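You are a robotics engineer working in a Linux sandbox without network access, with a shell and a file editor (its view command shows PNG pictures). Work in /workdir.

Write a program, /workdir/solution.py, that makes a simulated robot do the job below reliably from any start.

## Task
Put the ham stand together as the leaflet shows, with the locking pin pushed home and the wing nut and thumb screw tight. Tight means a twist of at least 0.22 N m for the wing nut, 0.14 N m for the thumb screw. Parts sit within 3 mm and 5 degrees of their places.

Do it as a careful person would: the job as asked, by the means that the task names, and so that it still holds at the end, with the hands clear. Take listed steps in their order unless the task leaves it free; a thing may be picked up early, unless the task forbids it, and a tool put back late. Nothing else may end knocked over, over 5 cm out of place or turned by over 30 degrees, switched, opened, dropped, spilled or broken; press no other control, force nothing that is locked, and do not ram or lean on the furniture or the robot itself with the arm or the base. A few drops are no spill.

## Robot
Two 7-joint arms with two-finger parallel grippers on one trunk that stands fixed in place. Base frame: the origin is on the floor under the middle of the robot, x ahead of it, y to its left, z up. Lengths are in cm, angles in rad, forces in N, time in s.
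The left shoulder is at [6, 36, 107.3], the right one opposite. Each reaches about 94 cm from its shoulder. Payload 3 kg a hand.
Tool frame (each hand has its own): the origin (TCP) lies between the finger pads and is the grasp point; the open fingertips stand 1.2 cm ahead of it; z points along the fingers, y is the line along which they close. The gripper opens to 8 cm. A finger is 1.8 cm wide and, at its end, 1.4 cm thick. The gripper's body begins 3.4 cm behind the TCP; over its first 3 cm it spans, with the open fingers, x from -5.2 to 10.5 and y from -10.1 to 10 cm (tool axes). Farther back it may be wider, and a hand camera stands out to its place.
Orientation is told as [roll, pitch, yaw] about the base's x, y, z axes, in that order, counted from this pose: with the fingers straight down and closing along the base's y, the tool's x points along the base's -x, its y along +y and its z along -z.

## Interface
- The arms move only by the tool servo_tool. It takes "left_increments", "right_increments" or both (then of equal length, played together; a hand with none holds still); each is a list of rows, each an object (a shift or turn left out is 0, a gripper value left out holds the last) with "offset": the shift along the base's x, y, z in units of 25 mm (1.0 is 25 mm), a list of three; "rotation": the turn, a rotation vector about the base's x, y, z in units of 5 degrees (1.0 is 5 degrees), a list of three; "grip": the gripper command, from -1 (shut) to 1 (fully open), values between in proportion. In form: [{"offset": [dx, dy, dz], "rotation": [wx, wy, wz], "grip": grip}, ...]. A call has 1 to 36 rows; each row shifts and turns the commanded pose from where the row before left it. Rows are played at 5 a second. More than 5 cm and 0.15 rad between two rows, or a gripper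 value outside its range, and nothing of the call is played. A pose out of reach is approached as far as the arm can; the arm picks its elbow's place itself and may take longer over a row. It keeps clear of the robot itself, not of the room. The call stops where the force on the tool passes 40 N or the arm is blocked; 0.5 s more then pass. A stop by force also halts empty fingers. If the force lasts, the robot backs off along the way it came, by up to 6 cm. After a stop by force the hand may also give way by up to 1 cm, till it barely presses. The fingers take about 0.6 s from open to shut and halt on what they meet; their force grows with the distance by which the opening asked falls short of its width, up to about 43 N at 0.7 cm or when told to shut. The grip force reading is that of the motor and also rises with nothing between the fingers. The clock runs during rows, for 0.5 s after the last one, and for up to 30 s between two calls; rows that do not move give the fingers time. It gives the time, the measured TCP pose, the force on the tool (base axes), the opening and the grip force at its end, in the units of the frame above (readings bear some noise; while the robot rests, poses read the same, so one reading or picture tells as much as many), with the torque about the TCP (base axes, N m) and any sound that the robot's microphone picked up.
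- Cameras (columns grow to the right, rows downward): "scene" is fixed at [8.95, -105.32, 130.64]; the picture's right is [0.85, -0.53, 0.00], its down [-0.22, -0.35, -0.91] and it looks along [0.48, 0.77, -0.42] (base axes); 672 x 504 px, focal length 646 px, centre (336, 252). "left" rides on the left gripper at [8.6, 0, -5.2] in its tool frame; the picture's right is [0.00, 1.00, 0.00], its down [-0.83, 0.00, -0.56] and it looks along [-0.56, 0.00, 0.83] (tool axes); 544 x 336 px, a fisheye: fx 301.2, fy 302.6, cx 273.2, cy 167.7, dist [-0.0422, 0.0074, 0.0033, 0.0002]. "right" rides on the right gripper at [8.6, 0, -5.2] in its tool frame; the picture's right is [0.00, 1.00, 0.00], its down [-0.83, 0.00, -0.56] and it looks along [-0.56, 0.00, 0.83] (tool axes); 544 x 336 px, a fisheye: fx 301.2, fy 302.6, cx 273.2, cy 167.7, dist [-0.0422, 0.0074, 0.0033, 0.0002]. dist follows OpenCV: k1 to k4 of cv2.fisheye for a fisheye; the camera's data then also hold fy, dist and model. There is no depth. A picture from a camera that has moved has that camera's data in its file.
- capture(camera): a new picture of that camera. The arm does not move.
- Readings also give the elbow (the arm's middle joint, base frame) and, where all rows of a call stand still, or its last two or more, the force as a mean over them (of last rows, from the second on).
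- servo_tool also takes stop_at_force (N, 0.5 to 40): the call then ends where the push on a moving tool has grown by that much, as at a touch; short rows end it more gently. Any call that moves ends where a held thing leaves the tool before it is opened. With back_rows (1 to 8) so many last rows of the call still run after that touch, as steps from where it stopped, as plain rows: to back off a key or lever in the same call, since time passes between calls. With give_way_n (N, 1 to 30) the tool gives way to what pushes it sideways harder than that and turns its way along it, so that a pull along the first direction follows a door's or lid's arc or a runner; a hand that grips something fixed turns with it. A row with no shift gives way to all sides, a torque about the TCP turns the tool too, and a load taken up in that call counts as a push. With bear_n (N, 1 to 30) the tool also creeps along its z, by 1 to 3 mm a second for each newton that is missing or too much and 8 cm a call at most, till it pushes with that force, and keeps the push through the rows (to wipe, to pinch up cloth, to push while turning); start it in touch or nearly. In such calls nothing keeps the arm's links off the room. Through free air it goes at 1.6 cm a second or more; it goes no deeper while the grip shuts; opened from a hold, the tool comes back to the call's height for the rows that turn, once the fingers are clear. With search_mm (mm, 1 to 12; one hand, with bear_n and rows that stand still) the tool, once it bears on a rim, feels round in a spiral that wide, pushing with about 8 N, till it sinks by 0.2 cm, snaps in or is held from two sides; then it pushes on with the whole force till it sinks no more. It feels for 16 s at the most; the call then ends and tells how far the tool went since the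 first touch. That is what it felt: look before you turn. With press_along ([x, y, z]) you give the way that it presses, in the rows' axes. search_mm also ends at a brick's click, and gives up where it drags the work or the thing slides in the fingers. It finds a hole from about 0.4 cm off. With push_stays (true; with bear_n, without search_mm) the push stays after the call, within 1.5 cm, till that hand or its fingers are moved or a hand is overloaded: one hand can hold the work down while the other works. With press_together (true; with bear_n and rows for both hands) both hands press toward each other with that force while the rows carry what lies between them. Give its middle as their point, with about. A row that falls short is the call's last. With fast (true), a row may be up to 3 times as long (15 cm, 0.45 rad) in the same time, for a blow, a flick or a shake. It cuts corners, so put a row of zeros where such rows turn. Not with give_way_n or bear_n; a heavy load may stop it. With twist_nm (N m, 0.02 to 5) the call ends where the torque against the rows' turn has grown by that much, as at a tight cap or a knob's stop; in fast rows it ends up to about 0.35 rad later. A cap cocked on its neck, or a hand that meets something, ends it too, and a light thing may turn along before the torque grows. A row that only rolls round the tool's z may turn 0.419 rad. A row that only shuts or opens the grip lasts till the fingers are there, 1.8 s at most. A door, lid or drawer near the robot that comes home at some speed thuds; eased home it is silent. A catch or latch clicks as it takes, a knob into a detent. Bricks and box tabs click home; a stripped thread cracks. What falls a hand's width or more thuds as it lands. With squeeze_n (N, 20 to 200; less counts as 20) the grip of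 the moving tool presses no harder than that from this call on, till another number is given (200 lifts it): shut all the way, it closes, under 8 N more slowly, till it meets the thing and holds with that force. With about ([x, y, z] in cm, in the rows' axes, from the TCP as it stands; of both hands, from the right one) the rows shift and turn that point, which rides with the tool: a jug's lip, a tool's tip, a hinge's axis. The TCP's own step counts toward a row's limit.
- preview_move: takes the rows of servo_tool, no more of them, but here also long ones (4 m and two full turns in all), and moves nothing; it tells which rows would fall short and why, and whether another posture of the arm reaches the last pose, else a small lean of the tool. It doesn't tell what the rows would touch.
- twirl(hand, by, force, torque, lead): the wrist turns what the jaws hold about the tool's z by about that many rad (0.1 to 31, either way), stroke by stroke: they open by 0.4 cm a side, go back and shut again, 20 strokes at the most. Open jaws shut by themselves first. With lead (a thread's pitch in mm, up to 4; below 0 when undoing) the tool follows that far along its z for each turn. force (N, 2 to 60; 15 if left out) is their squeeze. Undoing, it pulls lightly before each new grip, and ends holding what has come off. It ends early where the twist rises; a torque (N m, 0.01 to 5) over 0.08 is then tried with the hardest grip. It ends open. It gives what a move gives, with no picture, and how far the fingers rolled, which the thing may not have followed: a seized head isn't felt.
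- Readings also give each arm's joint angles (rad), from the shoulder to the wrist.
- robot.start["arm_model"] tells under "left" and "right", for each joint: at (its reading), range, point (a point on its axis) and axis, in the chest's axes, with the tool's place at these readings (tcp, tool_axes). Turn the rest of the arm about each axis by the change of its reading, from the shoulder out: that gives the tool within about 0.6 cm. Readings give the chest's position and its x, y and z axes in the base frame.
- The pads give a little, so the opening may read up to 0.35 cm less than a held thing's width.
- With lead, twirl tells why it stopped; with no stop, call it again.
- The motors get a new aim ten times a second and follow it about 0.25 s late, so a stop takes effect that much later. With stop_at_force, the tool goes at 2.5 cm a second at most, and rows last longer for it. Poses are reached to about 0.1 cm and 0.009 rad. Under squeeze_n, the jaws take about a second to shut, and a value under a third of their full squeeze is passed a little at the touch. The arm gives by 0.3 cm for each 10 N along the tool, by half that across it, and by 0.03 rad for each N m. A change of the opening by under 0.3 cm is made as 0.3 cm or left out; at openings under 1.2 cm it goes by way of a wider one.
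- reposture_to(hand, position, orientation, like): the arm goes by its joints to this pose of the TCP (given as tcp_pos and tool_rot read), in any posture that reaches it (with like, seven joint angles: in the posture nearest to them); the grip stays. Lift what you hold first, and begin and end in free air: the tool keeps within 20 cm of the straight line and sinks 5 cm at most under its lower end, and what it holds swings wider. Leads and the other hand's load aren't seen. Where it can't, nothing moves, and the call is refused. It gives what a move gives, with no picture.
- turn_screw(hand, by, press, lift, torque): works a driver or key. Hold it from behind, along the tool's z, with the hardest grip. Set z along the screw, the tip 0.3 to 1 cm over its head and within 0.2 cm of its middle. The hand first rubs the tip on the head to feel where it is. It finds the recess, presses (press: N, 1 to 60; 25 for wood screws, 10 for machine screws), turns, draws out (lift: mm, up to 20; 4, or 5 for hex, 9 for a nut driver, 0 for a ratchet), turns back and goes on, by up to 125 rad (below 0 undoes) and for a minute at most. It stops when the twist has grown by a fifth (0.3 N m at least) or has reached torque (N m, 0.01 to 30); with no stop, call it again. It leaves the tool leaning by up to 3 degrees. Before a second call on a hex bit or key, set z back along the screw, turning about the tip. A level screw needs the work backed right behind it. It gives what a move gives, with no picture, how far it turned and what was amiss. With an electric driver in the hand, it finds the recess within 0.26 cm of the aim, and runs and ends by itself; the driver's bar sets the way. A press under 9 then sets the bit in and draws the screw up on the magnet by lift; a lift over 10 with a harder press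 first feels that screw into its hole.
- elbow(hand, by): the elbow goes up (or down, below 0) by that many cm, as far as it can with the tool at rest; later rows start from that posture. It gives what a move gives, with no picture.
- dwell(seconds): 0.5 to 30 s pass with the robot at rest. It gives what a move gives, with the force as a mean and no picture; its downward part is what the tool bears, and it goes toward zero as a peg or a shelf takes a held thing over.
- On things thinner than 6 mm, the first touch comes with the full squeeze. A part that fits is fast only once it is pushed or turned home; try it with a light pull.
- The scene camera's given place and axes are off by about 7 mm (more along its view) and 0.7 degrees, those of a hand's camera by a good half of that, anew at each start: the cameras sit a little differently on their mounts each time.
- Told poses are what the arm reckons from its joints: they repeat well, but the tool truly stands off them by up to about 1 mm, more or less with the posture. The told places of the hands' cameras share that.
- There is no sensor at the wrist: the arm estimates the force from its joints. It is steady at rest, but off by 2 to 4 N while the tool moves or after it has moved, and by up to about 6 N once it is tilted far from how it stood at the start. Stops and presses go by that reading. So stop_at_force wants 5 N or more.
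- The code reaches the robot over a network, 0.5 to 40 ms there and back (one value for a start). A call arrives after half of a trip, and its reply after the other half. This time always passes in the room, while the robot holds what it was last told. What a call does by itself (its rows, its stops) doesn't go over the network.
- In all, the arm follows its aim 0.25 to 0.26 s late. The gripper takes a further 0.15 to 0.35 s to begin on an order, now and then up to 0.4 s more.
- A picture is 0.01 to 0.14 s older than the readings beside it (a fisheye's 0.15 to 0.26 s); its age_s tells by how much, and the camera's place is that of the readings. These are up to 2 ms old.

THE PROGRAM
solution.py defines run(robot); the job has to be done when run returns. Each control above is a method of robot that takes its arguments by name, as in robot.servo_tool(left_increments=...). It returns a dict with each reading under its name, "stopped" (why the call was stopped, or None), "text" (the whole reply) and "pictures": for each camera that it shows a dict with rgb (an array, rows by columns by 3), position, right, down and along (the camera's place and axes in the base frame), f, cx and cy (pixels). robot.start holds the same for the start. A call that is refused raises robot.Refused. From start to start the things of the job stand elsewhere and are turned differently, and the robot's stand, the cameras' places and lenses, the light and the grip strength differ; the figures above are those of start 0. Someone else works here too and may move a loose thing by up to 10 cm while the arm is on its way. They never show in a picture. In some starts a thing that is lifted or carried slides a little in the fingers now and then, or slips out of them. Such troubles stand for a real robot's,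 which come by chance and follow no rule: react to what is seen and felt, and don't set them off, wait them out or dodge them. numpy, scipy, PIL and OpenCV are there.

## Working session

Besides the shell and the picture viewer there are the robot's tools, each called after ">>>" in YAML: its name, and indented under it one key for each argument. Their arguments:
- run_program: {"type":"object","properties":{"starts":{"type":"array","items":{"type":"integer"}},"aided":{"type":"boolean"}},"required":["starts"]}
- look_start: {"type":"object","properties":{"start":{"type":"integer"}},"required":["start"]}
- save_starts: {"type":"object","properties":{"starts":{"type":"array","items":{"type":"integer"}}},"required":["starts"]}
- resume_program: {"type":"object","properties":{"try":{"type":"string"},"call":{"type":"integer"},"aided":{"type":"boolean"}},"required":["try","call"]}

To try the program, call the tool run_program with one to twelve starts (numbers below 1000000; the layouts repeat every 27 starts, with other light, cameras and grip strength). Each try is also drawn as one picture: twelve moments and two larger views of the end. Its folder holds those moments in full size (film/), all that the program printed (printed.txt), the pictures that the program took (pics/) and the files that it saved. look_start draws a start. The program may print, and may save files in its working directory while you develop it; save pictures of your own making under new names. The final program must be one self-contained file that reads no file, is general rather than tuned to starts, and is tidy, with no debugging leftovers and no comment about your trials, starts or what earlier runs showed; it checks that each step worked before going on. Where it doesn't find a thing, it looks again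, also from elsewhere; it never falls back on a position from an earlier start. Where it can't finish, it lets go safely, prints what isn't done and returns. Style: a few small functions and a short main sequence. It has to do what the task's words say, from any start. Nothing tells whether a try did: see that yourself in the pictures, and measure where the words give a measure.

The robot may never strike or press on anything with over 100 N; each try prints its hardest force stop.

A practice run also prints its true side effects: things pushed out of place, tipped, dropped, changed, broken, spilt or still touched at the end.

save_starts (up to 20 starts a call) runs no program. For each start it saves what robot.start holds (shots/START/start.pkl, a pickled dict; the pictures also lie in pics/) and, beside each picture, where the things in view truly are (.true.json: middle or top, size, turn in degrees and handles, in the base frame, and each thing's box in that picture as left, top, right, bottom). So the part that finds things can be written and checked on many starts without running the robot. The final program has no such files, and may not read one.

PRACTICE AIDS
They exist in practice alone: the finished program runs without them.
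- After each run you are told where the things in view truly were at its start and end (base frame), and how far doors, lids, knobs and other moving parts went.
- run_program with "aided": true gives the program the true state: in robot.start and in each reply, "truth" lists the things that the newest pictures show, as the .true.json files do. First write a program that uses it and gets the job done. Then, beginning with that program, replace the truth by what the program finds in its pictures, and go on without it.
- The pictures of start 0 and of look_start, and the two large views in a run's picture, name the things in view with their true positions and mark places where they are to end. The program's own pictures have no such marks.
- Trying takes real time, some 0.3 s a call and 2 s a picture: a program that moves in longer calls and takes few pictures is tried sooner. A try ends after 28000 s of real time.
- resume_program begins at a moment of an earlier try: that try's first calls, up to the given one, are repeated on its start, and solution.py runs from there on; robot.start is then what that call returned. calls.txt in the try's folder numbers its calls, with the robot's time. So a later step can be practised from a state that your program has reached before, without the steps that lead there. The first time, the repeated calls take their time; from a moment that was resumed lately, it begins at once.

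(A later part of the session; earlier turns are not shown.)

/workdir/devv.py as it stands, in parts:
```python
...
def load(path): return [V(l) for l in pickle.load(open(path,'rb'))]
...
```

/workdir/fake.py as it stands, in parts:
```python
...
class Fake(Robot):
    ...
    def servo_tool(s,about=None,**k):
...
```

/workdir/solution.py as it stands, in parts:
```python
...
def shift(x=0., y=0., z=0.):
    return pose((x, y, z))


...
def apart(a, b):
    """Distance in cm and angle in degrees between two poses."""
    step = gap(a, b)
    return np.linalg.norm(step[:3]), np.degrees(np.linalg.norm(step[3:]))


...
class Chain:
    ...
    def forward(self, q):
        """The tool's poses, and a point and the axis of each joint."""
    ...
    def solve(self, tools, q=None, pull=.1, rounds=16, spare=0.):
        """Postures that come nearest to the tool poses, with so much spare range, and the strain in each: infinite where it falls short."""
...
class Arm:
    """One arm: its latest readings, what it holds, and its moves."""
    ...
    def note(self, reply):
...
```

```bash
cd /workdir && sed -n 1675,1930p solution.py
```

```text
        arm.move(shift(*2.8 * board[:3, 1]) @ tool, step=.1, stop_at_force=20)
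    arm.move(shift(*LIFT - .3 * board[:3, 1]) @ arm.tool, step=.7)


def push_home(bench, arm, pin, firmly):
    """Pushes the held pin along its hole, ever harder and at last firmly; where it meets the rim, it tries again a little aside."""
    base, place = bench.things['base'], like_place(bench, pin)
    for most, aside in itertools.product((19, 24), (Z / 4, X / 4, -X / 4, -Z / 4, 0 * Z)):
        for force in (10, 15, 19, 24, 28):
            left = [np.inf, offset(bench, pin)[0]]
            while -1.5 < left[-1] < left[-2] - .25 and (force <= most or left[-1] < 4.2):
                arm.bear(-place_of(bench, pin)[:3, 2], force, rows=6)
                left.append(offset(bench, pin)[0])
            if left[-1] < .2 and force >= firmly:
                return
        if offset(bench, pin)[0] < 4.2:
            return
        arm.settle(base.pose @ shift(*aside) @ place @ shift(z=PIN.stroke + .6) @ inv(arm.hold))
    arm.move(base.pose @ place @ shift(z=PIN.stroke + 1.5) @ inv(arm.hold), step=.3)
    raise Trouble('the pin does not go in')


def brace(bench, arm, keep_out):
    """Holds the stand against the pin's push: down by the upright's stud, or else with shut fingers behind the socket.

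    Tells whether the hand presses down.
    """
    upright, things = bench.things['upright'], bench.obstacles(arm) + [keep_out]
    costs, _ = visit(arm, UPRIGHT, Stop(upright.pose, LIFT), STUD, things)
    if costs.min() < 30:
        seize(bench, arm, upright, STUD[costs.argmin()])
        arm.bear(-Z, 20, rows=10, push_stays=True)
        return True
    tools = bench.things['base'].pose @ PROPS
    costs = tool_costs(arm, shift(*.3 * upright.pose[:3, 1]) @ tools, -SLACK, LIFT / 2, things)
    if np.isinf(costs.min()):
        raise Trouble('the %s hand has no room to hold the stand' % arm.side)
    arm.grip(0)
    bench.travel(arm, tools[costs.argmin()] @ shift(z=-BACK))
    arm.move(tools[costs.argmin()], step=.3, stop_at_force=7)
    return False


def lock(bench, pin):
    """Pushes the pin home with the hand on the socket's side while the other one holds the stand down."""
    if seated(bench, pin, -.1):
        return
    arm, helper = bench.arms[::1 if bench.things['base'].pose[1, 0] < 0 else -1]
    if seated(bench, pin, PIN.stroke - 1):
        level(pin)
        leg = plan([arm], PIN, Stop(pin.pose, Z / 10), Stop(place_of(bench, pin), Z / 10), [], bench.obstacles(None, pin), [arm])
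        if not leg.arm:
            raise Trouble('there is no way to grasp the pin')
        take(bench, leg, pin)
    else:
        _, goal = offer(bench, pin, [arm])
        arm.move(goal @ shift(z=PIN.stroke - .3) @ inv(arm.hold), step=.2, stop_at_force=6)
    pressing = brace(bench, helper, arm.body(bench.things['base'].pose @ like_place(bench, pin) @ inv(arm.hold)))
    push_home(bench, arm, pin, 19 if pressing else 28)
    arm.bear(-place_of(bench, pin)[:3, 2], 5, rows=6)       # a hand that still pushes lifts the stand as it draws back
    withdraw(bench, arm, pin)
    if pressing:
        helper.bear(-Z, 2, rows=4)
    withdraw(bench, helper, bench.things['upright'])
    pin.pose = pin.pose @ shift(z=max(0, -offset(bench, pin)[0]))
    inspect(bench, helper, pin, -.04, .25 if pressing else .4)


def leave_on_thread(bench, arm, part, out):
    """Lets the held part go only if it bears on its thread, no farther out than so much."""
    arm.bear(-Z, 5, rows=10)
    if offset(bench, part)[0] > out + .1:
        arm.bear(-Z, 6, rows=2, search_mm=3)
    if not .3 < offset(bench, part)[0] < out + .4:
        arm.move(shift(z=part.shape.stroke + 1 - offset(bench, part)[0]) @ arm.tool, step=.4)
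        raise Trouble('the %s does not meet its thread' % part.name)
    withdraw(bench, arm, part)
    inspect(bench, arm, part, out)


def turning_room(bench, part, reach, leans, counts):
    """The arm that can best turn a part from above, its tool's pose on the seat as a stroke begins, and the stroke in degrees."""
    options = []
    for arm, lean in itertools.product(bench.arms, leans):
        tools = np.array([shift(z=reach) @ turn(Z, -yaw) @ turn(Y, lean) @ DOWN for yaw in range(0, 360, 10)])
        costs = tool_costs(arm, place_of(bench, part) @ tools, part.shape.grasps[0].width + .7, Z * part.shape.stroke, bench.obstacles(None, part))
        for first, count in itertools.product(range(len(tools)), counts):
            options.append((np.roll(costs, -first)[:count + 1].max() + 25 / count + abs(lean) / 4, arm, tools[first], 10 * count))
    cost, *best = min(options, key=first_of)
    if np.isinf(cost):
        raise Trouble('no hand has room to turn the ' + part.name)
    return best


def straddle(bench, arm, part, first, width):
    """Brings the open jaws round a part that stands on its thread."""
    def tool():
        return place_of(bench, part) @ shift(z=max(0, offset(bench, part)[0])) @ first

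    receiver = bench.things[LEAFLET[part.name][1]]
    bench.park(bench.other(arm))
    arm.grip(width)
    bench.travel(arm, tool() @ shift(z=-3))
    bench.check(arm, receiver, in_place(receiver))
    bench.approach(arm, tool(), step=.7)
    return tool


def wring(arm, torque):
    """Shuts the jaws and turns on in small steps; tells whether the twist has got up to a torque, or has long stayed close to it."""
    idle, twists = arm.twist(4), [0]
    arm.grip(0, squeeze_n=200)
    while arm.width > 1 and len(twists) * 4 <= WRING and min(twists[-2:]) < torque and not arm.roll(4):
        twists.append(arm.twist(2) - idle)
    return min(twists[-2:]) >= torque or np.convolve(twists, np.ones(3) / 3).max() > .78 * torque


def run_down(bench, nut):
    """Turns the wing nut down its stud, stroke by stroke, till it binds or should have."""
    arm, first, arc = turning_room(bench, nut, 1.7, (0, 10, -10), (6, 8, 10))
    tool, left, stopped = straddle(bench, arm, nut, first, ASTRIDE), offset(bench, nut)[0], ''
    while left > -.2 and (not stopped or 'left the tool' in stopped):
        stopped = arm.roll(arc, [jaws(0)], squeeze_n=34, twist_nm=BINDING)
        turned = heading(tool() @ inv(arm.tool))
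        left -= PITCH * max(turned, 20) / 360
        nut.pose = place_of(bench, nut) @ shift(z=max(left, 0))
        arm.roll(-turned, [jaws(ASTRIDE)], [row_for(nudge(arm.tool, np.r_[0 * Z, np.radians(turned) * Z]), tool())])
    withdraw(bench, arm, nut)
    inspect(bench, arm, nut, NUT.stroke - .2)


def tighten(bench, nut):
    """Takes the wing nut where the jaws have the best purchase on it, leaning away from the collar if need be, and wrings it."""
    place, things = place_of(bench, nut), bench.obstacles(None, nut)
    spin, options = heading(inv(place) @ nut.pose), []
    for arm, (lag, width, cost) in itertools.product(bench.arms, PURCHASES):
        tools = np.array([shift(z=1) @ turn(Z, spin + side + lag) @ turn(Y, lean) @ turn(X, cant) @ DOWN @ shift(z=-.7)
                          for side in (90, -90) for lean in range(-30, 31, 10) for cant in (-12, 0, 12)])
        costs = np.max([tool_costs(arm, place @ turn(Z, -yaw) @ tools, wide - SLACK, Z / 10, things)
                        for yaw, wide in ((0, ASTRIDE), (0, width), (WRING, width), (WRING, ASTRIDE))], 0)
        options += zip(costs + cost + 6 * np.arccos(-tools[:, 2, 2].clip(-1, 1)), itertools.repeat(arm), tools)
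    cost, arm, first = min(options, key=first_of)
    if np.isinf(cost):
        raise Trouble('no hand has room to tighten the wing nut')
    arm.shunned.append(straddle(bench, arm, nut, first, ASTRIDE)())
    tight = wring(arm, NUT_TWIST)
    arm.grip(ASTRIDE)
    withdraw(bench, arm, nut)
    inspect(bench, arm, nut, .15 if tight else NUT.stroke - .2)
    return tight


def spin_on(bench, nut):
    """Sets the wing nut on the stud and turns it down till it is tight."""
    if not seated(bench, nut, NUT.stroke - .2):
        arm, goal = offer(bench, nut)
        arm.settle(goal @ shift(z=NUT.stroke + .2) @ inv(arm.hold))
        leave_on_thread(bench, arm, nut, NUT.stroke - .2)
    for _ in range(5):
        run_down(bench, nut)
        if seated(bench, nut, .15) and (tighten(bench, nut) or tighten(bench, nut)):
            return
    raise Trouble('the wing nut does not get tight')


def drive_in(bench, screw):
    """Stands the thumb screw in the collar's boss and turns it down till it is tight."""
    def twirl():
        stopped = arm.note(arm.robot.twirl(hand=arm.side, by=31, force=20, torque=SCREW_TWIST, lead=10 * PITCH))['stopped']
        arm.roll(min(0, arm.wrist_room()[1] - WRING - 10))
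        return stopped

    if not seated(bench, screw, THREAD + .3):
        arm, goal = offer(bench, screw)
        lower(arm, goal @ shift(z=THREAD), SCREW.stroke - THREAD)
        leave_on_thread(bench, arm, screw, THREAD + .3)
    arm, first, _ = turning_room(bench, screw, 3.6, (0,), (20,))
    straddle(bench, arm, screw, first @ turn(Z, 100), 4.2)
    if not any(twirl() and wring(arm, SCREW_TWIST) for _ in range(8)):
        raise Trouble('the thumb screw does not get tight')
    screw.pose = place_of(bench, screw)
    withdraw(bench, arm, screw)
    inspect(bench, arm, screw)


STEPS = {PIN: lock, NUT: spin_on, SCREW: drive_in}


# ---------------------------------------------------------------- the job

ATTEMPTS = 7


def shed(bench, arm):
    """Puts what a hand holds back where it was, or else down at a free stop, or else just down."""
    part, grasp = arm.held, arm.leg.grasp._replace(tool=inv(arm.hold))
    arm.leg = arm.leg._replace(grasp=grasp)
    stops = (stop for stop in [arm.leg.source] + stops_for(bench, part)
             if visit(arm, part.shape, stop, [grasp], bench.obstacles(arm))[0][0] < np.inf)
    for stop in itertools.islice(stops, 3):
        with contextlib.suppress(Trouble):
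            put_down(bench, arm, stop)
        if not arm.held:
            return
    with contextlib.suppress(NoWay):
        bench.travel(arm, shift(*LIFT) @ arm.leg.source.pose @ inv(arm.hold))
    arm.move(shift(z=TABLE - carry(part.pose, part.shape.corners)[:, 2].min()) @ arm.tool, step=.3, stop_at_force=6)


def let_go(bench):
    """After trouble: frees the hands and draws them back."""
    for arm in sorted(bench.arms, key=lambda arm: bool(arm.held)):
        with contextlib.suppress(Trouble, arm.robot.Refused):
            if arm.held and not seated(bench, arm.held, max(0, arm.held.shape.stroke - 1)):
                shed(bench, arm)
        arm.held = None
        if arm.tool[2, 3] < TABLE + 34:
            arm.grip(opening(arm.tool, arm.width, bench.known.values()))
            arm.move(arm.tool @ shift(z=-3.5), step=.7, stop_at_force=15)
    bench.park_both()


def install(bench, name):
    STEPS.get(LEAFLET[name][0], stand_in)(bench, bench.things[name])
    bench.done.append(name)
    for arm in bench.arms:
        arm.shunned.clear()


def work(bench, doubted):
    """Looks at everything and does what is left; tells whether nothing was."""
    take_stock(bench, doubted)
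    left, path = bench.to_do(), base_path(bench)
    if path:
        return slide_base(bench, path)
    for name in left:
        if cornered(bench, bench.things[name]):
            return shove_board(bench)
        install(bench, name)
    return not left


def run(robot):
    bench, rounds, doubted = Bench(robot), collections.Counter(), None
    while rounds[len(bench.done)] < ATTEMPTS:
        rounds[len(bench.done)] += 1
        try:
            if work(bench, doubted):
                break
            doubted = None
        except (Trouble, robot.Refused) as trouble:
            print('Trouble:', trouble)
            doubted = next(iter(bench.to_do()), None)
            let_go(bench)
    bench.park_both()
    print('Not done: ' + ', '.join(bench.to_do()) if bench.to_do() else 'The ham stand is together.')
```

```bash
cd /workdir && ls runs | tail -14 && d=$(ls -d runs/059_start387*) && cat $d/printed.txt | tail -20 && grep -n "" $d/calls.txt | sed -n 895,930p | cut -c1-260
```

```text
057_start382
058_start382
059_start378
059_start381
059_start384
059_start385
059_start387
059_start390
059_start396
059_start399
059_start401
059_start403
059_start404
059_start409
Trouble: the left arm falls short
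Trouble: the left arm falls short
Trouble: the left arm falls short
Trouble: the left arm falls short
Trouble: the left arm falls short
The ham stand is together.
895:895 1689.7 s dwell
896:896 1690.5 s servo_tool
897:897 1691.5 s dwell
898:898 1692.5 s dwell
899:899 1693.3 s servo_tool
900:900 1694.3 s dwell
901:901 1695.3 s dwell
902:902 1696.0 s servo_tool
903:903 1697.1 s dwell
904:904 1698.1 s dwell
905:905 1698.8 s servo_tool
906:906 1699.8 s dwell
907:907 1700.9 s dwell
908:908 1702.2 s servo_tool
909:909 1703.4 s servo_tool
910:910 1704.9 s servo_tool
911:911 1705.9 s dwell
912:912 1706.0 s capture
913:913 1716.0 s servo_tool
914:914 1718.2 s servo_tool
915:915 1718.9 s servo_tool
916:916 1719.8 s servo_tool
917:917 1720.5 s servo_tool
918:918 1721.4 s servo_tool
919:919 1722.2 s servo_tool
920:920 1723.1 s servo_tool
921:921 1723.8 s servo_tool
922:922 1724.7 s servo_tool
923:923 1725.5 s servo_tool
924:924 1726.4 s servo_tool
925:925 1727.1 s servo_tool
926:926 1728.0 s servo_tool
927:927 1728.8 s servo_tool
928:928 1729.7 s servo_tool
929:929 1730.4 s servo_tool
930:930 1731.3 s servo_tool
```

```bash
cd /workdir && cat > sol_stall.py <<'EOF'
import numpy as np
def show(tag, r):
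    print('---', tag)
    print(r.get('stopped'), r['left_tcp_pos'], r['left_tool_rot'], r['left_joint angles'], r['left_elbow'], r['left_contact_force'])
    print(r.get('text', '')[:900])
def run(robot):
    show('start', robot.start)
    up = [dict(offset=[0, 0, .4])] * 6
    try:
        print(robot.preview_move(left_increments=up)['text'][:900])
    except Exception as e:
        print('preview', repr(e))
    show('up', robot.servo_tool(left_increments=up))
    back = [dict(offset=[-.4, .2, .2])] * 8
    try:
        print(robot.preview_move(left_increments=back)['text'][:900])
    except Exception as e:
        print('preview', repr(e))
    show('back', robot.servo_tool(left_increments=back))
    show('elbow', robot.elbow(hand='left', by=20))
    show('back', robot.servo_tool(left_increments=back))
EOF
cp sol_stall.py solution.py; sed -n 391,451p keep/final_v6.py; sed -n 1008,1040p keep/final_v6.py; sed -n 990,1003p runs/059_start387/calls.txt
```

```text
class Chain:
    """The kinematics of one arm, for many postures at once."""
    RADII = np.array([6.5, 5.5, 5.5, 6.5, 6.2, 6.5, 6.8, 6.8, 8.5])

    def __init__(self, start, side):
        model, chest = start['arm_model'][side], pose(start['chest position'], np.transpose(start['chest axes']))
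        self.at, (self.low, self.high) = np.array(model['at']), np.transpose(model['range'])
        self.points, self.axes = carry(chest, model['point']), unit(np.array(model['axis']) @ chest[:3, :3].T)
        self.tool, self.mirror = read_pose(start, side), np.sign(self.axes[0, 2])
        self.low, self.high = self.low + (.2, .1, 1.5, .55, .9, .9, .12), self.high - (.2, .1, 1.5, .15, .9, .15, .12)

    def forward(self, q):
        """The tool's poses, and a point and the axis of each joint."""
        frame, points, axes = np.tile(np.eye(4), (len(q), 1, 1)), [], []
        for point, axis, angle in zip(self.points, self.axes, (q - self.at).T[..., None, None]):
            points.append(carry(frame, point[None])[:, 0])
            axes.append(frame[:, :3, :3] @ axis)
            spin = np.zeros((4, 4))
            spin[:3] = np.c_[np.cross(np.eye(3), axis), np.cross(point, axis)]
            frame = frame @ (np.eye(4) + np.sin(angle) * spin + (1 - np.cos(angle)) * (spin @ spin))
        return frame @ self.tool, np.stack(points, 1), np.stack(axes, 1)

    def seed(self, tools):
        """Elbow-up postures that point the arm at the tools and roll the hand like them."""
        way = tools[:, :3, 3] - 20 * tools[:, :3, 2] - self.points[0]
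        q = np.tile([0, .4, 0, 1.7, 0, 1.5, 0], (len(tools), 1))
        q[:, 0] = np.arctan2(way[:, 1], way[:, 0]) * self.mirror
        now, _, axes = self.forward(q)
        spin = tools[:, :3, :3] @ np.swapaxes(now[:, :3, :3], 1, 2)
        sine = (axes[:, 6] * np.cross(np.swapaxes(now[:, :3, :3], 1, 2), np.swapaxes(tools[:, :3, :3], 1, 2)).sum(1)).sum(1)
        cosine = np.trace(spin, axis1=1, axis2=2) - (now[:, :3, 2] * tools[:, :3, 2]).sum(1)
        middle = (self.low[6] + self.high[6]) / 2
        q[:, 6] = (np.arctan2(sine, cosine) - middle + np.pi) % (2 * np.pi) + middle - np.pi
        return q

    def solve(self, tools, q=None, pull=.1, rounds=16, spare=0.):
        """Postures that come nearest to the tool poses, with so much spare range, and the strain in each: infinite where it falls short."""
        q = self.seed(tools) if q is None else np.array(np.broadcast_to(q, (len(tools), 7)))
        low, high = self.low - spare, self.high + spare
        for left in range(rounds, -1, -1):
            now, points, axes = self.forward(q)
            miss = np.c_[(tools - now)[:, :3, 3] / 30, np.cross(now[:, :3, :3], tools[:, :3, :3], axis=1).sum(2) / 2]
            if left:
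                rates = np.concatenate([np.cross(axes, now[:, None, :3, 3] - points) / 30, axes], 2)
                ease = -pull * (left > 4) * q * (0, 0, 1, 0, .5, 0, 0)
                wanted = miss - (ease[:, None] @ rates)[:, 0]
                rates = rates * np.where((q <= low) | (q >= high), .1 if left % 4 else 1, 1)[..., None]
                step = ease + (rates @ np.linalg.solve(np.swapaxes(rates, 1, 2) @ rates + .003 * np.eye(6), wanted[..., None]))[..., 0]
                q = (q + step / np.maximum(1, abs(step).max(1, keepdims=True) / .4)).clip(low, high)
        room = np.minimum(q - low, high - q)
        strain = ((1 - room / .4).clip(0) ** 2).sum(1) + .3 * (q[:, 2] ** 2 + q[:, 4] ** 2) + 20 * (.88 - q[:, 3]).clip(0)
        facing = (now[:, :3, :3] * tools[:, :3, :3]).sum((1, 2)) > 2
        return q, np.where((np.linalg.norm(miss, axis=1) < .003) & facing, strain, np.inf)

    def balls(self, q):
        """Where the balls lie that enclose the wrist and the forearm."""
        tool, points, axes = self.forward(q)
        forearm = [points[:, 5] + self.mirror * (inward * axes[:, 5] - back * axes[:, 4])
                   for back, inward in ((0, 0), (0, 7.5), (9, 6.5), (19, 2), (28, 0))]
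        return np.stack([tool[:, :3, 3] - back * tool[:, :3, 2] for back in (14, 19, 25)] + forearm + [points[:, 3]], 1)

    def obstacles(self, arm=None, part=None):
        """All that is in an arm's way, but for the part it works on."""
        things = [thing for thing in (self.known | self.things).values() if thing is not part and not (arm and thing is arm.held)]
        return things + self.fences(part or arm and arm.aim) + ([self.other(arm).body()] if arm else [])

    def travel(self, arm, to):
        arm.travel(to, self.obstacles(arm))

    def approach(self, arm, to, **options):
        """A straight move to a pose near by, if the arm has room there."""
        things = self.obstacles(arm)
        if len(arm.sags([to], things)):
            arm.raise_elbow()
        if arm.room(arm.chain.solve(to[None], arm.joints, pull=0)[0], things, to[None])[0] < -.4:
            raise Trouble('the %s arm has no room' % arm.side)
        arm.move(to, **options)

    def park(self, arm):
        """Takes an arm out of the way, and there brings its elbow back up if it has swung out."""
        rest = shift(36, -52 * arm.chain.mirror, 116) @ DOWN
        if apart(arm.tool, rest)[0] > 2:
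            self.travel(arm, rest)
        if arm.swung > .6 and not arm.held:
            with contextlib.suppress(arm.robot.Refused):
                like = arm.chain.solve(rest[None])[0][0]
                arm.note(arm.robot.reposture_to(hand=arm.side, position=list(rest[:3, 3]), orientation=[0, 0, 0], like=list(like)))

    def park_both(self):
        """Parks the arms as far as they find a way, first the one that has come farther across."""
        for arm in 2 * sorted(self.arms, key=lambda arm: -arm.chain.mirror * arm.tool[1, 3]):
            with contextlib.suppress(Trouble, KeyError):
                self.park(arm)

990 1781.5 s servo_tool
991 1782.4 s servo_tool
992 1783.4 s servo_tool
993 1784.3 s servo_tool
994 1785.2 s servo_tool
995 1786.4 s servo_tool
996 1789.7 s servo_tool
997 1790.7 s servo_tool
998 1794.2 s servo_tool
999 1796.9 s servo_tool
1000 1801.3 s servo_tool
1001 1804.6 s servo_tool
1002 1812.5 s servo_tool
1003 1817.1 s servo_tool
```

>>> resume_program:
  try: "059_start387"
  call: 916

```text
start 387: the program ran to its end; ended at 1725 s after 6 calls; force stops 1, the hardest at 40 N; side effects: none; picture: runs/060_start387/film.png
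truly, at the start (base frame, cm): ham stand base middle [70.5, -27.8, 83.5], turned -94.0 degrees; upright arm middle [80.0, 22.1, 92.4], turned -90.0 degrees; locking pin middle [65.7, 7.0, 83.2], turned -90.0 degrees; cradle block middle [81.4, 7.5, 83.6], turned -90.0 degrees; cradle block middle [81.4, -0.5, 83.6], turned -90.0 degrees; steel spike middle [74.5, -2.5, 82.9], turned -90.0 degrees; drip dish middle [59.5, 22.5, 82.4], turned 99.0 degrees; hoof collar middle [71.5, 24.8, 85.3], turned -149.0 degrees; brass washer middle [63.5, 1.2, 82.4], turned -90.0 degrees; wing nut middle [63.0, 12.5, 82.5], turned 0.0 degrees; thumb screw middle [68.0, -2.5, 82.5], turned -90.0 degrees; coffee pot middle [69.0, 43.0, 90.0], turned -40.0 degrees; ham stand parts board middle [71.5, 12.0, 81.7], turned -90.0 degrees; vitamin tablet middle [85.0, 44.0, 80.3], turned -155.0 degrees; clay dish on the table middle [95.0, 21.0, 81.8], turned 180.0 degrees; ripe tomato middle [89.7, 3.0, 82.4], turned -150.0 degrees
truly, at the end (base frame, cm): ham stand base middle [70.0, -27.9, 83.5], turned -94.0 degrees; upright arm middle [70.7, -16.8, 92.0], turned -95.0 degrees; locking pin middle [68.4, -14.2, 85.2], turned -94.0 degrees; cradle block middle [73.8, -40.6, 84.3], turned 86.0 degrees; cradle block middle [64.7, -40.0, 84.3], turned -94.0 degrees; steel spike middle [69.3, -40.3, 83.5], turned -64.0 degrees; drip dish middle [70.0, -28.0, 83.3], turned 86.0 degrees; hoof collar middle [70.7, -16.7, 104.9], turned -97.0 degrees; brass washer middle [71.0, -13.8, 101.7], turned 174.0 degrees; wing nut middle [71.0, -13.8, 103.0], turned 179.0 degrees; thumb screw middle [68.0, -2.5, 82.5], turned -90.0 degrees
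_tcp_pos: [36.03, -51.95, 116.01]
right_tool_rot: [-0.005, -0.004, 0.002]
right_contact_force: [-0.9, 0.4, 1.9]
right_wrist_torque: [0.03, -0.08, -0.06]
right_grip_width: 7.48
right_finger_force: 0.0
right_joint angles: [-0.419, -0.707, -0.052, 2.489, -0.038, 1.353, -0.454]
right_elbow: [-7.2, -30.62, 136.69]
left joints allow a turn about the tool's z of: [0.524, -5.236]
chest position: [-0.0, -0.01, 107.3]
chest axes: [[1.0, 0.0, 0.0], [0.0, 1.0, 0.0], [0
--- elbow
None [-10.66, -14.97, 164.33] [0.456, 0.855, 1.225] [1.061, 0.37, 1.286, 0.497, -0.08, 1.609, -3.161] [5.7, 20.3, 135.9] [0.5, -0.4, 3.9]
clock: 1724.7
left_tcp_pos: [-10.66, -14.97, 164.33]
left_tool_rot: [0.456, 0.855, 1.225]
left_contact_force: [0.5, -0.4, 3.9]
left_wrist_torque: [0.02, -0.05, -0.01]
left_grip_width: 7.44
left_finger_force: 0.1
left_joint angles: [1.061, 0.37, 1.286, 0.497, -0.08, 1.609, -3.161]
left_elbow: [5.7, 20.3, 135.9]
left hand out of reach, approached as far as the arm can: row 1
right_tcp_pos: [36.02, -51.95, 116.01]
right_tool_rot: [-0.005, -0.005, 0.002]
right_contact_force: [-1.2, 0.5, 1.8]
right_wrist_torque: [-0.01, -0.16, -0.1]
right_grip_width: 7.48
right_finger_force: 0.1
right_joint angles: [-0.419, -0.707, -0.052, 2.489, -0.038, 1.353, -0.454]
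right_elbow: [-7.2, -30.62, 136.69]
chest position: [-0.01, -0.01, 107.3]
chest axes: [[1.0, 0.0, 0.0001], [0.0, 1.0, 0.0], [-0.0001, 0.0, 1.0]]
stops so far: 1, the hardest at 40 N
--- back
None [-11.16, -14.74, 164.48] [0.456, 0.855, 1.225] [1.077, 0.367, 1.281, 0.494, -0.086, 1.609, -3.152] [5.51, 20.3, 136.01] [1.8, -0.1, 2.9]
clock: 1725.4
left_tcp_pos: [-11.16, -14.74, 164.48]
left_tool_rot: [0.456, 0.855, 1.225]
left_contact_force: [1.8, -0.1, 2.9]
left_wrist_torque: [0.0, 0.12, -0.02]
left_grip_width: 7.44
left_finger_force: 0.0
left_joint angles: [1.077, 0.367, 1.281, 0.494, -0.086, 1.609, -3.152]
left_elbow: [5.51, 20.3, 136.01]
left hand out of reach, approached as far as the arm can: row 1 (row 1: the arm is stretched; short by 0.7 cm and 0.0 rad)
right_tcp_pos: [36.04, -51.95, 116.01]
right_tool_rot: [-0.005, -0.004, 0.002]
right_contact_force: [-1.2, 0.4, 1.7]
right_wrist_torque: [-0.02, -0.15, -0.11]
right_grip_width: 7.48
right_finger_force: 0.1
right_joint angles: [-0.419, -0.707, -0.052, 2.489, -0.038, 1.353, -0.454]
right_elbow: [-7.2, -30.62, 136.69]
left joints allow a turn about the tool's z of: [0.524, -5.236]
chest position: [-0.0, -0.01, 107.3]
chest axes: [[1.0, 0.0, 0.0], [0.0, 1.0, 0.0]
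```

```bash
cd /workdir && cp keep/final_v6.py solution.py && grep -v "^right_\|^chest" runs/060_start387/printed.txt | cut -c1-420 | head -80; ls runs/060_start387 runs/060_start387/film runs/059_start387/film; ls runs/059_start387/pics | tail -40
```

```text
--- start
None [-10.65, -15.08, 158.5] [0.454, 0.851, 1.222] [0.677, 0.874, 2.339, 1.161, -0.897, 1.477, -2.836] [18.31, 18.5, 132.0] [0.2, -0.6, 2.7]
clock: 1719.8
left_tcp_pos: [-10.65, -15.08, 158.5]
left_tool_rot: [0.454, 0.851, 1.222]
left_contact_force: [0.2, -0.6, 2.7]
left_wrist_torque: [0.08, 0.15, -0.06]
left_grip_width: 7.44
left_finger_force: 0.1
left_joint angles: [0.677, 0.874, 2.339, 1.161, -0.897, 1.477, -2.836]
left_elbow: [18.31, 18.5, 132.0]
left hand out of reach, approached as far as the arm can: row 1 (row 1: the arm would meet the robot's body; short by 0.6 cm and 0.0 rad)
left joints allow a turn about the tool's z of: [0.0, -1.222]
every row is in reach
--- up
None [-10.67, -15.01, 164.33] [0.456, 0.855, 1.225] [1.161, 0.4, 1.258, 0.415, -0.145, 1.648, -3.152] [4.6, 19.49, 135.4] [1.3, 0.0, 4.4]
clock: 1722.9
left_tcp_pos: [-10.67, -15.01, 164.33]
left_tool_rot: [0.456, 0.855, 1.225]
left_contact_force: [1.3, 0.0, 4.4]
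left_wrist_torque: [0.06, 0.0, 0.06]
left_grip_width: 7.44
left_finger_force: 0.0
left_joint angles: [1.161, 0.4, 1.258, 0.415, -0.145, 1.648, -3.152]
left_elbow: [4.6, 19.49, 135.4]
left joints allow a turn about the tool's z of: [0.0, 0.0]
stops so far: 1, the hardest at 40 N
left hand would fall short: row 1, 2, 3, 4, 5, 6, 7, 8 (row 1: the arm is stretched; short by 1.3 cm and 0.0 rad; no clear posture reaches the last pose from here; it does with the tool turned by [-0.384, 0.314, 0.157] rad about the base axes)
--- back
None [-10.64, -14.97, 164.33] [0.456, 0.855, 1.225] [1.157, 0.4, 1.26, 0.417, -0.145, 1.648, -3.152] [4.69, 19.5, 135.41] [1.6, 0.5, 5.0]
clock: 1723.7
left_tcp_pos: [-10.64, -14.97, 164.33]
left_tool_rot: [0.456, 0.855, 1.225]
left_contact_force: [1.6, 0.5, 5.0]
left_wrist_torque: [0.06, -0.03, 0.09]
left_grip_width: 7.44
left_finger_force: 0.0
left_joint angles: [1.157, 0.4, 1.26, 0.417, -0.145, 1.648, -3.152]
left_elbow: [4.69, 19.5, 135.41]
left hand out of reach, approached as far as the arm can: row 1 (row 1: the arm is stretched; short by 1.3 cm and 0.0 rad)
left joints allow a turn about the tool's z of: [0.524, -5.236]
--- elbow
None [-10.66, -14.97, 164.33] [0.456, 0.855, 1.225] [1.061, 0.37, 1.286, 0.497, -0.08, 1.609, -3.161] [5.7, 20.3, 135.9] [0.5, -0.4, 3.9]
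clock: 1724.7
left_tcp_pos: [-10.66, -14.97, 164.33]
left_tool_rot: [0.456, 0.855, 1.225]
left_contact_force: [0.5, -0.4, 3.9]
left_wrist_torque: [0.02, -0.05, -0.01]
left_grip_width: 7.44
left_finger_force: 0.1
left_joint angles: [1.061, 0.37, 1.286, 0.497, -0.08, 1.609, -3.161]
left_elbow: [5.7, 20.3, 135.9]
left hand out of reach, approached as far as the arm can: row 1
stops so far: 1, the hardest at 40 N
--- back
None [-11.16, -14.74, 164.48] [0.456, 0.855, 1.225] [1.077, 0.367, 1.281, 0.494, -0.086, 1.609, -3.152] [5.51, 20.3, 136.01] [1.8, -0.1, 2.9]
clock: 1725.4
left_tcp_pos: [-11.16, -14.74, 164.48]
left_tool_rot: [0.456, 0.855, 1.225]
left_contact_force: [1.8, -0.1, 2.9]
left_wrist_torque: [0.0, 0.12, -0.02]
left_grip_width: 7.44
left_finger_force: 0.0
left_joint angles: [1.077, 0.367, 1.281, 0.494, -0.086, 1.609, -3.152]
left_elbow: [5.51, 20.3, 136.01]
left hand out of reach, approached as far as the arm can: row 1 (row 1: the arm is stretched; short by 0.7 cm and 0.0 rad)
left joints allow a turn about the tool's z of: [0.524, -5.236]
runs/059_start387/film:
00_0s.png
01_55s.png
02_134s.png
03_241s.png
04_373s.png
05_509s.png
06_779s.png
07_1070s.png
08_1324s.png
09_1550s.png
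10_1910s.png
11_2247s.png

runs/060_start387:
calls.txt
film
film.png
printed.txt
solution.py

runs/060_start387/film:
00_0s.png
01_55s.png
02_117s.png
03_212s.png
04_299s.png
05_414s.png
06_628s.png
07_867s.png
08_1126s.png
09_1324s.png
10_1550s.png
11_1725s.png
517_right.json
517_right.png
587_right.json
587_right.png
592_left.json
592_left.png
628_left.json
628_left.png
633_right.json
633_right.png
669_right.json
669_right.png
673_right.json
673_right.png
719_right.json
719_right.png
724_right.json
724_right.png
759_right.json
759_right.png
763_right.json
763_right.png
799_right.json
799_right.png
804_right.json
804_right.png
819_right.json
819_right.png
823_right.json
823_right.png
888_right.json
888_right.png
893_left.json
893_left.png
929_left.json
929_left.png
933_left.json
933_left.png
968_left.json
968_left.png
```

```bash
cd /workdir && sed -n 1041,1100p solution.py; sed -n 1245,1300p solution.py; sed -n 1371,1378p solution.py; sed -n 859,884p solution.py
```

```text
    def measure(self, loose, views, least=UNSEEN + .02):
        """Fits things to pictures and tells how well each agrees; one that scores too little keeps its pose."""
        others, poses = list(self.things.values()), [thing.pose for thing in loose]
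        for thing in loose:
            rough_fit(thing, loose[thing], views, others)
        scores = fit(loose, views, others)
        for thing, score, before in zip(loose, scores, poses):
            thing.pose = thing.pose if score >= least else before
            for part in others:
                if part.name in self.done and thing.name in ('base', LEAFLET[part.name][1]):
                    part.pose = thing.pose @ inv(before) @ part.pose
        for arm in self.arms:
            if arm.held in loose:
                arm.hold = inv(arm.tool) @ arm.held.pose
        return scores

    def look(self, arm, point, distance, unlike=(), side=Z):
        """Takes a picture of a point from a free place on one side of it, unlike the places of some earlier pictures.

        After a search in vain, chance has a say in the place.
        """
        if not self.other(arm).held:
            self.park(self.other(arm))
        turns = [turn(Z, yaw) @ turn(Y, -pitch) @ DOWN for yaw in range(0, 360, 20) for pitch in (-30, -15, 0, 15, 30)]
        aims = np.array([(0, -.1, 1), (0, -.12, 1.2), (0, -.14, 1.4), (-.5, -.14, 1.4), (.5, -.14, 1.4)]) * distance
        tools = np.array([shift(*point - carry(at @ arm.mount, aim)) @ at for at in turns for aim in aims])
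        eyes, things = (tools @ arm.mount)[:, :3, 3], self.obstacles(arm)
        q, costs = arm.chain.solve(tools)
        costs += .3 * abs(q - arm.joints).sum(1) + 3 * (np.linalg.norm(side) - unit(eyes - point) @ side)
        costs += np.tile(np.linalg.norm(aims, axis=1) + abs(aims[:, 0]), len(turns)) * 4 / distance
        costs += 2 * bool(self.misses) * self.dice.random(len(costs))
        for view in unlike:
            costs += 2 * np.exp(-(np.array([apart(view.tool, at)[1] for at in tools]) / 50) ** 2)
            costs += 2 * np.exp(-(np.linalg.norm(eyes - view.camera[:3, 3], axis=1) / (.4 * distance)) ** 2)
        good = np.flatnonzero(np.isfinite(costs))
        room = arm.room(q[good], things, tools[good]) if len(good) else good
        costs[good] += np.where(room > MARGIN, 10 * (2.5 - room).clip(0), np.inf)
        costs[clearance(np.linspace(point + 4 * unit(eyes - point), eyes, 30, axis=1), [*self.things.values(), things[-1]]) < .5] = np.inf
        for k in np.argsort(costs)[:np.isfinite(costs).sum()][:20:5]:
            with contextlib.suppress(NoWay):
                arm.travel(tools[k], things)
                return View(arm)
        raise NoWay('the %s arm finds no place to look from' % arm.side)

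    def check(self, arm, thing, loose):
        """Refits a thing from where an arm stands; if it is too faint from there, from farther off.  The dark screw may stay faint."""
        here, least = arm.tool, UNSEEN - .1 * (thing.shape is SCREW)
        if self.measure({thing: loose}, [View(arm)])[0] < least:
            if self.measure({thing: loose}, self.looks(thing.middle, (16 + thing.shape.radius,) * 2, arm))[0] < least + .02:
                raise Trouble('the %s is not where it was' % thing.name)
            self.travel(arm, here)

    def looks(self, point, distances, arm=None):
        """Pictures of a point from different sides."""
        views = []
        for distance in distances:
            views.append(self.look(arm or self.arms[int(point[1] < 0)], point, distance, views))
        return views


def inspect(bench, arm, part, out=0., pushed=.08):
    """Checks by eye that a part is seated on its receiver, which may have been pushed so far; in doubt, from more sides."""
    views, receiver, nut = [View(arm)], bench.things[LEAFLET[part.name][1]], part.shape is NUT
    loose = spread((.12, .12, .2), (1, 1, 6)) if nut else spread(.15, np.degrees(.1 / part.shape.radius))
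    for part.pose in [part.pose] * 3:
        if nut:
            part.pose = max([(bench.measure({part: loose}, views)[0], part.pose) for part.pose in part.pose @ turns(24)[:12]], key=first_of)[1]
        score, _ = bench.measure({part: loose, receiver: on_top(pushed, 4 * pushed)}, views)
        if score > (SURE + .04 - .04 * len(views) if nut else SEEN) and seated(bench, part, out):
            return
        if len(views) < 3:
            views.append(bench.look(arm, part.middle, 14 + part.shape.radius, views))
    raise Trouble('the %s is not in its place' % part.name)


def review(bench, views):
    """Looks closely at the newest part of the stand, and strikes off one that is no longer in its place, unless a later one locks it there."""
    newest = bench.things[bench.done[-1] if bench.done else 'base']
    views = views + bench.looks(newest.middle, (17, 17), bench.arms[1])
    scores = dict(zip(bench.things, calibrate(bench, views)))
    for name in list(bench.done):
        locked = name in ('upright', 'collar', 'washer') and max(bench.done, key=list(LEAFLET).index) != name
        if not locked and (scores[name] < FAINT or not seated(bench, bench.things[name])):
            bench.done.remove(name)
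            inspect(bench, bench.arms[1], bench.things[name])
            bench.done = sorted(bench.done + [name], key=list(LEAFLET).index)


def take_stock(bench, doubted):
    """Finds everything anew; a doubted part is not expected where it was."""
    old, bench.things = bench.known | bench.things, {}
    bench.known, bench.missing = old, sorted(bench.to_do(), key=lambda name: -LEAFLET[name][0].high[2])
    views = find_tops(bench, old)
    board = bench.things['board'].pose
    for name in list(bench.missing):
        part, likely = Thing(name, LEAFLET[name][0], None), [board @ HOLDERS[name]] if name in HOLDERS else []
        if name in old and name != doubted:
            likely += [old[name].pose, board @ inv(old['board'].pose) @ old[name].pose]
        if confirm(bench, part, likely, views[2:]):
            bench.things[name] = part
            bench.missing.remove(name)
    while bench.missing:
        part = Thing(bench.missing[0], LEAFLET[bench.missing[0]][0], None)
        views += locate(bench, part, views[:10], [old[part.name].pose] if part.name in old else [])
        bench.things[bench.missing.pop(0)] = part
    bench.misses = 0
    review(bench, views)


# ---------------------------------------------------------------- carrying

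# Tool poses with the lowest edge of the shut fingertips at the origin, by heading, tilt and cant.
TIPS = np.array([[[turn(Z, yaw) @ turn(Y, tilt) @ turn(X, cant) @ DOWN @ shift(.7 * np.sign(tilt), 1.2 * np.sign(cant), -1.25)
                   for cant in (-20, 0, 20)] for tilt in range(-60, 61, 15)] for yaw in range(0, 360, 20)])
# A stroke of the fingertips: their first pose, the shift of the part, and how far they go before they touch it; 0 is a drag by its top.
Stroke = collections.namedtuple('Stroke', 'arm tool way lead')
def withdraw(bench, arm, part):
    """Opens the jaws and draws the hand back from a part."""
    arm.held = None
    arm.grip(opening(arm.tool, arm.width + .1, bench.obstacles(arm)))
    points = carry(inv(arm.tool) @ part.pose, part.shape.skin)
    arm.move(arm.tool @ shift(z=min(-3.5, points[abs(points[:, 0]) < 2.2, 2].min(initial=0) - 2.5)), step=1)


def tool_costs(arm, tools, widths, way, things, backs=BACK):
    """The cost of bringing the open hand to each pose from so far behind, and of drawing it away along the way."""
    widths, behind = np.broadcast_to(widths, len(tools)), tools.copy()
    behind[:, :3, 3] -= np.reshape(backs, (-1, 1)) * tools[:, :3, 2]
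    costs, least, tight = np.full(len(tools), np.inf), np.ones(len(tools)), np.zeros(len(tools))
    good = np.flatnonzero(tools[:, 2, 2] < .1)
    good = good[clearances(tools[good], np.vstack(HAND), things, .5) > .08]
    q = np.zeros((len(tools), 7))
    if len(good):
        q[good], costs[good] = arm.chain.solve(tools[good])
    for moved in (tools, behind, shift(*way) @ tools, tools @ shift(z=-BACK / 3), shift(*.4 * unit(way)) @ tools):
        for width in set(widths[np.isfinite(costs)]):
            good = np.flatnonzero(np.isfinite(costs) & (widths == width))
            there, strain = arm.chain.solve(moved[good], q[good], pull=0, rounds=4)
            room = np.minimum(clearances(moved[good], hand_points(width + SLACK), things, .6),
                              clearance(arm.chain.balls(there), things, arm.chain.RADII, far=.6))
            least[good] = np.minimum(least[good], room + .4 * (moved is tools))
            tight[good] = np.maximum(tight[good], .1 - room)
            costs[good] = np.where(room > -.08, np.maximum(costs[good], strain), np.inf)
    good = np.flatnonzero(np.isfinite(costs))
    costs[good] += 3 * (clearances(shift(z=5) @ behind[good], HAND_SKIN, things, 1.) < 1)
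    for tool in arm.shunned:
        costs += 8 * np.exp(-((tools - tool) ** 2 * (4, 4, 4, .05)).sum((1, 2)))
    return costs + 1.5 * (1 + tools[:, 2, 2]) + 8 * (1 - least / .6).clip(0) ** 2 + 100 * tight
```

```bash
cd /workdir && grep -c "falls short" runs/*/printed.txt | grep -v ":0" ; grep -c capture runs/059_start387/calls.txt; ls runs/059_start387/pics/*.png | wc -l; grep capture runs/059_start387/calls.txt | sed -n 40,70p | tr '\n' ';'; echo; ls runs/059_start387/pics/*.png | sed 's/.*\///' | sort -n | sed -n 40,76p | tr '\n' ' '; cat > sol_stall.py <<'EOF'
import pickle
def run(robot):
    r = robot.start
    for k in ('left_tcp_pos', 'left_tool_rot', 'left_joint angles', 'left_elbow', 'left_grip_width', 'right_tcp_pos', 'right_joint angles'):
        print(k, r[k])
    pickle.dump({k: v for k, v in r.items()}, open('state.pkl', 'wb'))
EOF
cp sol_stall.py solution.py; sed -n 1,60p t15.py
```

```text
runs/034_start110/printed.txt:2
runs/040_start245/printed.txt:2
runs/040_start265/printed.txt:1
runs/059_start387/printed.txt:5
138
141
176 388.1 s capture;189 404.6 s capture;193 413.6 s capture;202 423.5 s capture;205 430.5 s capture;208 432.9 s capture;221 447.1 s capture;226 462.8 s capture;238 474.9 s capture;241 483.8 s capture;244 486.1 s capture;254 513.7 s capture;257 519.4 s capture;262 532.7 s capture;272 543.3 s capture;275 549.8 s capture;278 552.0 s capture;287 566.5 s capture;291 574.2 s capture;303 585.5 s capture;307 595.7 s capture;309 596.8 s capture;311 597.8 s capture;314 600.4 s capture;316 601.5 s capture;322 612.5 s capture;348 652.0 s capture;353 666.4 s capture;365 677.6 s capture;368 684.9 s capture;371 688.1 s capture;
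187_right.png 197_right.png 201_right.png 204_right.png 218_right.png 223_right.png 232_right.png 235_right.png 238_right.png 252_right.png 258_right.png 270_right.png 274_right.png 277_right.png 288_right.png 291_right.png 296_left.png 307_left.png 310_left.png 313_left.png 323_left.png 327_left.png 339_left.png 344_right.png 346_left.png 348_right.png 351_left.png 353_right.png 359_right.png 386_right.png 392_left.png 404_left.png 407_left.png 410_left.png 416_left.png 422_right.png 430_right.png "offline: the whole job on the kinematic stand-in.  t15.py all|fir,sec LAYOUTS ; env FAR, NOISE"
from fake import *
import contextlib,warnings; warnings.simplefilter('ignore')
core.rough_fit=lambda*a:0
core.FAR=float(os.environ.get('FAR',core.FAR)); NOISE=int(os.environ.get('NOISE',1))
def wrap(name,pre=None,post=None):
    f=getattr(core,name)
    def g(*a,**k):
        if pre: pre(*a,**k)
        r=f(*a,**k)
        return post and post(r,*a,**k) or r
    setattr(core,name,g)
def say(t): CUR['txt']+=t
tilt=lambda arm:np.degrees(np.arccos(-arm.tool[2,2].clip(-1,1)))
wrap('seize',lambda bench,arm,part,grasp:setattr(arm.robot,'want',grasp.width))
wrap('pick',lambda bench,leg,part:say(leg.arm.side[0]+('[%s]'%part.name[:3] if part.name!=CUR['name'] else '')),lambda r,bench,leg,part:say('%.0f%s'%(tilt(leg.arm),'(%.0f)'%leg.cost if leg.cost>7 else '')))
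wrap('slide_base',lambda *a:say(' SLIDE'))
wrap('brace',None,lambda r,b,arm,k:say('H%.0f%s'%(tilt(arm),'p'*(arm.width<.1))))
wrap('turning_room',None,lambda r,*a:say('T%s%d'%(r[0].side[0],r[2])))
Fake.twirl=lambda s,**k:dict(s.s,stopped='twist',text='twist')
def _ins(r,b,arm,p,*a,**k):
    if p.shape is NUT and CUR['strokes']: p.pose=place_of(b,p)@turn(Z,CUR['spin'])
wrap('inspect',None,_ins)
wrap('wring',lambda arm,t:say('W%s%.0f'%(arm.side[0],tilt(arm))))
def bear(arm,way,n,**k):
    if arm.held and arm.held.shape is NUT: arm.move(shift(z=-.7)@arm.tool)
    if arm.held and arm.held.shape is PIN: arm.move(shift(*way*offset(CUR['bench'],arm.held)[0])@arm.tool)
Arm.bear=bear
Arm.twist=lambda arm,n:1. if n==2 else 0
_roll=Arm.roll
def roll(arm,deg,*a,**k):
    _roll(arm,min(deg,10) if CUR["strokes"]>2 else deg,*a,**k); b=CUR['bench']; p=b.things[CUR['name']]; CUR['strokes']+=deg>0
    if CUR['strokes']>2 and deg>10: return 'torque'
Arm.roll=roll
for s in map(int,sys.argv[2:]):
    robot=Fake(s); bench=Bench(robot); t0=time.time(); CUR.update(txt='',s=s,bench=bench); seed(bench,s); bench.fences()
    rng=np.random.default_rng(s+100*NOISE)
    if NOISE:
        for t in bench.things.values(): t.nudge(rng.normal(size=6)*((.05,.05,.03,.005,.005,.01) if t.name in LEAFLET else (.05,.05,.02,0,0,.002)))
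    for n in ['base']+list(LEAFLET):
        CUR.update(name=n,strokes=0,spin=float(os.environ.get('SPIN',rng.uniform(0,180))))
        for attempt in range(2):
          try:
            if n=='base': base_path(bench) and core.slide_base(bench,base_path(bench))
            elif n[:3] in sys.argv[1] or sys.argv[1]=='all': 
                say(' '+n[:3]+':')
                if cornered(bench,bench.things[n]):
                    say('SHOVE'); shove_board(bench); B=bench.things['board']
                    for t in [B]+[bench.things[m] for m in bench.to_do() if bench.things[m].middle[2]>82]: t.pose=shift(2.2)@t.pose
                install(bench,n)
            break
          except Trouble as e:
            say('FAIL(%s@%s)'%(str(e)[:40],'/'.join(f.name for f in traceback.extract_tb(sys.exc_info()[2])[2:] if f.name not in 'g')))
            open('/tmp/fail_%d_%s.pkl'%(s,n[:3]),'wb').write(dumps((bench,robot.s))); let_go(bench)
            if 'no way to grasp' in str(e): break
        if n!='base' and n not in bench.done: bench.things[n].pose=place_of(bench,bench.things[n]); bench.done.append(n)
    for a in bench.arms: bench.park(a)
    print(s,'%.0fs'%(time.time()-t0),CUR['txt'],flush=True); LOG.clear()
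```

>>> resume_program:
  try: "059_start387"
  call: 912

```text
start 387: the program ran to its end; ended at 1706 s after 0 calls; force stops 1, the hardest at 40 N; side effects: none; picture: runs/061_start387/film.png
truly, at the start (base frame, cm): ham stand base middle [70.5, -27.8, 83.5], turned -94.0 degrees; upright arm middle [80.0, 22.1, 92.4], turned -90.0 degrees; locking pin middle [65.7, 7.0, 83.2], turned -90.0 degrees; cradle block middle [81.4, 7.5, 83.6], turned -90.0 degrees; cradle block middle [81.4, -0.5, 83.6], turned -90.0 degrees; steel spike middle [74.5, -2.5, 82.9], turned -90.0 degrees; drip dish middle [59.5, 22.5, 82.4], turned 99.0 degrees; hoof collar middle [71.5, 24.8, 85.3], turned -149.0 degrees; brass washer middle [63.5, 1.2, 82.4], turned -90.0 degrees; wing nut middle [63.0, 12.5, 82.5], turned 0.0 degrees; thumb screw middle [68.0, -2.5, 82.5], turned -90.0 degrees; coffee pot middle [69.0, 43.0, 90.0], turned -40.0 degrees; ham stand parts board middle [71.5, 12.0, 81.7], turned -90.0 degrees; vitamin tablet middle [85.0, 44.0, 80.3], turned -155.0 degrees; clay dish on the table middle [95.0, 21.0, 81.8], turned 180.0 degrees; ripe tomato middle [89.7, 3.0, 82.4], turned -150.0 degrees
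truly, at the end (base frame, cm): ham stand base middle [70.0, -27.9, 83.5], turned -94.0 degrees; upright arm middle [70.7, -16.8, 92.0], turned -95.0 degrees; locking pin middle [68.4, -14.2, 85.2], turned -94.0 degrees; cradle block middle [73.8, -40.6, 84.3], turned 86.0 degrees; cradle block middle [64.7, -40.0, 84.3], turned -94.0 degrees; steel spike middle [69.3, -40.3, 83.5], turned -64.0 degrees; drip dish middle [70.0, -28.0, 83.3], turned 86.0 degrees; hoof collar middle [70.7, -16.7, 104.9], turned -97.0 degrees; brass washer middle [71.0, -13.8, 101.7], turned 174.0 degrees; wing nut middle [71.0, -13.8, 103.0], turned 179.0 degrees; thumb screw middle [68.0, -2.5, 82.5], turned -90.0 degrees; ripe tomato middle [89.7, 3.0, 82.4], turned -150.0 degrees; ripe tomato middle [95.2, -3.9, 82.5], turned 180.0 degrees; ham stand parts board middle [71.5, 12.0, 81.7], turned -90.0 degrees; small clay dish middle [95.0, -20.0, 81.8], turned 180.0 degrees; ripe tomato middle [95.1, 10.2, 82.5], turned -120.0 degrees
left_tcp_pos [70.81, -12.48, 106.74]
left_tool_rot [0.009, 0.348, 1.683]
left_joint angles [0.052, 1.403, 1.758, 0.867, -1.382, 1.522, -3.649]
left_elbow [36.41, 26.29, 114.09]
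left_grip_width 7.44
right_tcp_pos [36.0, -51.95, 116.02]
right_joint angles [-0.421, -0.707, -0.052, 2.489, -0.038, 1.353, -0.454]
```

```bash
cd /workdir && cp keep/final_v6.py solution.py; grep -n "swung" src/*.py; cat build.py | head -40; cat > x43.py <<'EOF'
import pickle, importlib.util, sys, numpy as np
np.set_printoptions(precision=2, suppress=True, linewidth=150)
spec = importlib.util.spec_from_file_location('s', sys.argv[1]); s = importlib.util.module_from_spec(spec); spec.loader.exec_module(s)
st = pickle.load(open('runs/061_start387/state.pkl', 'rb'))
s0 = pickle.load(open('shots/0/start.pkl', 'rb'))
class R: start = s0
arm = s.Arm(R, 'left')
print('range', np.array(s0['arm_model']['left']['range']).T)
arm.note(st)
print('joints', arm.joints, 'fk error', s.apart(arm.chain.forward(arm.joints[None])[0][0], arm.tool))
rest = s.shift(36, -52 * arm.chain.mirror, 116) @ s.DOWN
end = arm.chain.solve(rest[None])[0][0]
print(arm.chain.forward(np.linspace(arm.joints, end, 9))[0][:, :3, 3])
EOF
OMP_NUM_THREADS=1 python x43.py keep/final_v6.py
```

```text
src/c_arm.py:143:        self.swung = abs(self.joints[2])
src/c_arm.py:144:        if self.swung > np.pi / 2:      # the same posture, told with the upper arm not rolled over
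src/c_arm.py:217:        """At which poses of a way the elbow, left to itself, would have swung out and brought the forearm too near something."""
src/f_bench.py:68:        """Takes an arm out of the way, and there brings its elbow back up if it has swung out."""
src/f_bench.py:72:        if arm.swung > .6 and not arm.held:
src/g_steps.py:55:    if arm.swung > 1:
import sys,glob
files=sorted(glob.glob('/workdir/src/*.py'))
src=''.join(open(f).read() for f in files)
open('/workdir/core.py','w').write(src)
if 'final' in sys.argv: open('/workdir/solution.py','w').write(src)
range [[-2.86 -1.73 -2.86  0.1  -2.86 -0.58 -3.65]
 [ 2.86  1.73  2.86  3.04  2.86  3.12  2.08]]
joints [-3.09 -1.4  -1.38  0.87 -1.38  1.52 -3.65] fk error (np.float64(0.08901681370620355), np.float64(0.06966840130608966))
[[ 70.79 -12.5  106.82]
 [ 36.58 -33.84 121.64]
 [ -2.16 -31.19 135.  ]
 [-30.61  -7.25 144.45]
 [-39.    26.77 148.43]
 [-26.81  56.51 146.47]
 [ -2.3   71.13 139.28]
 [ 22.13  67.81 128.44]
 [ 36.    52.   116.  ]]
```

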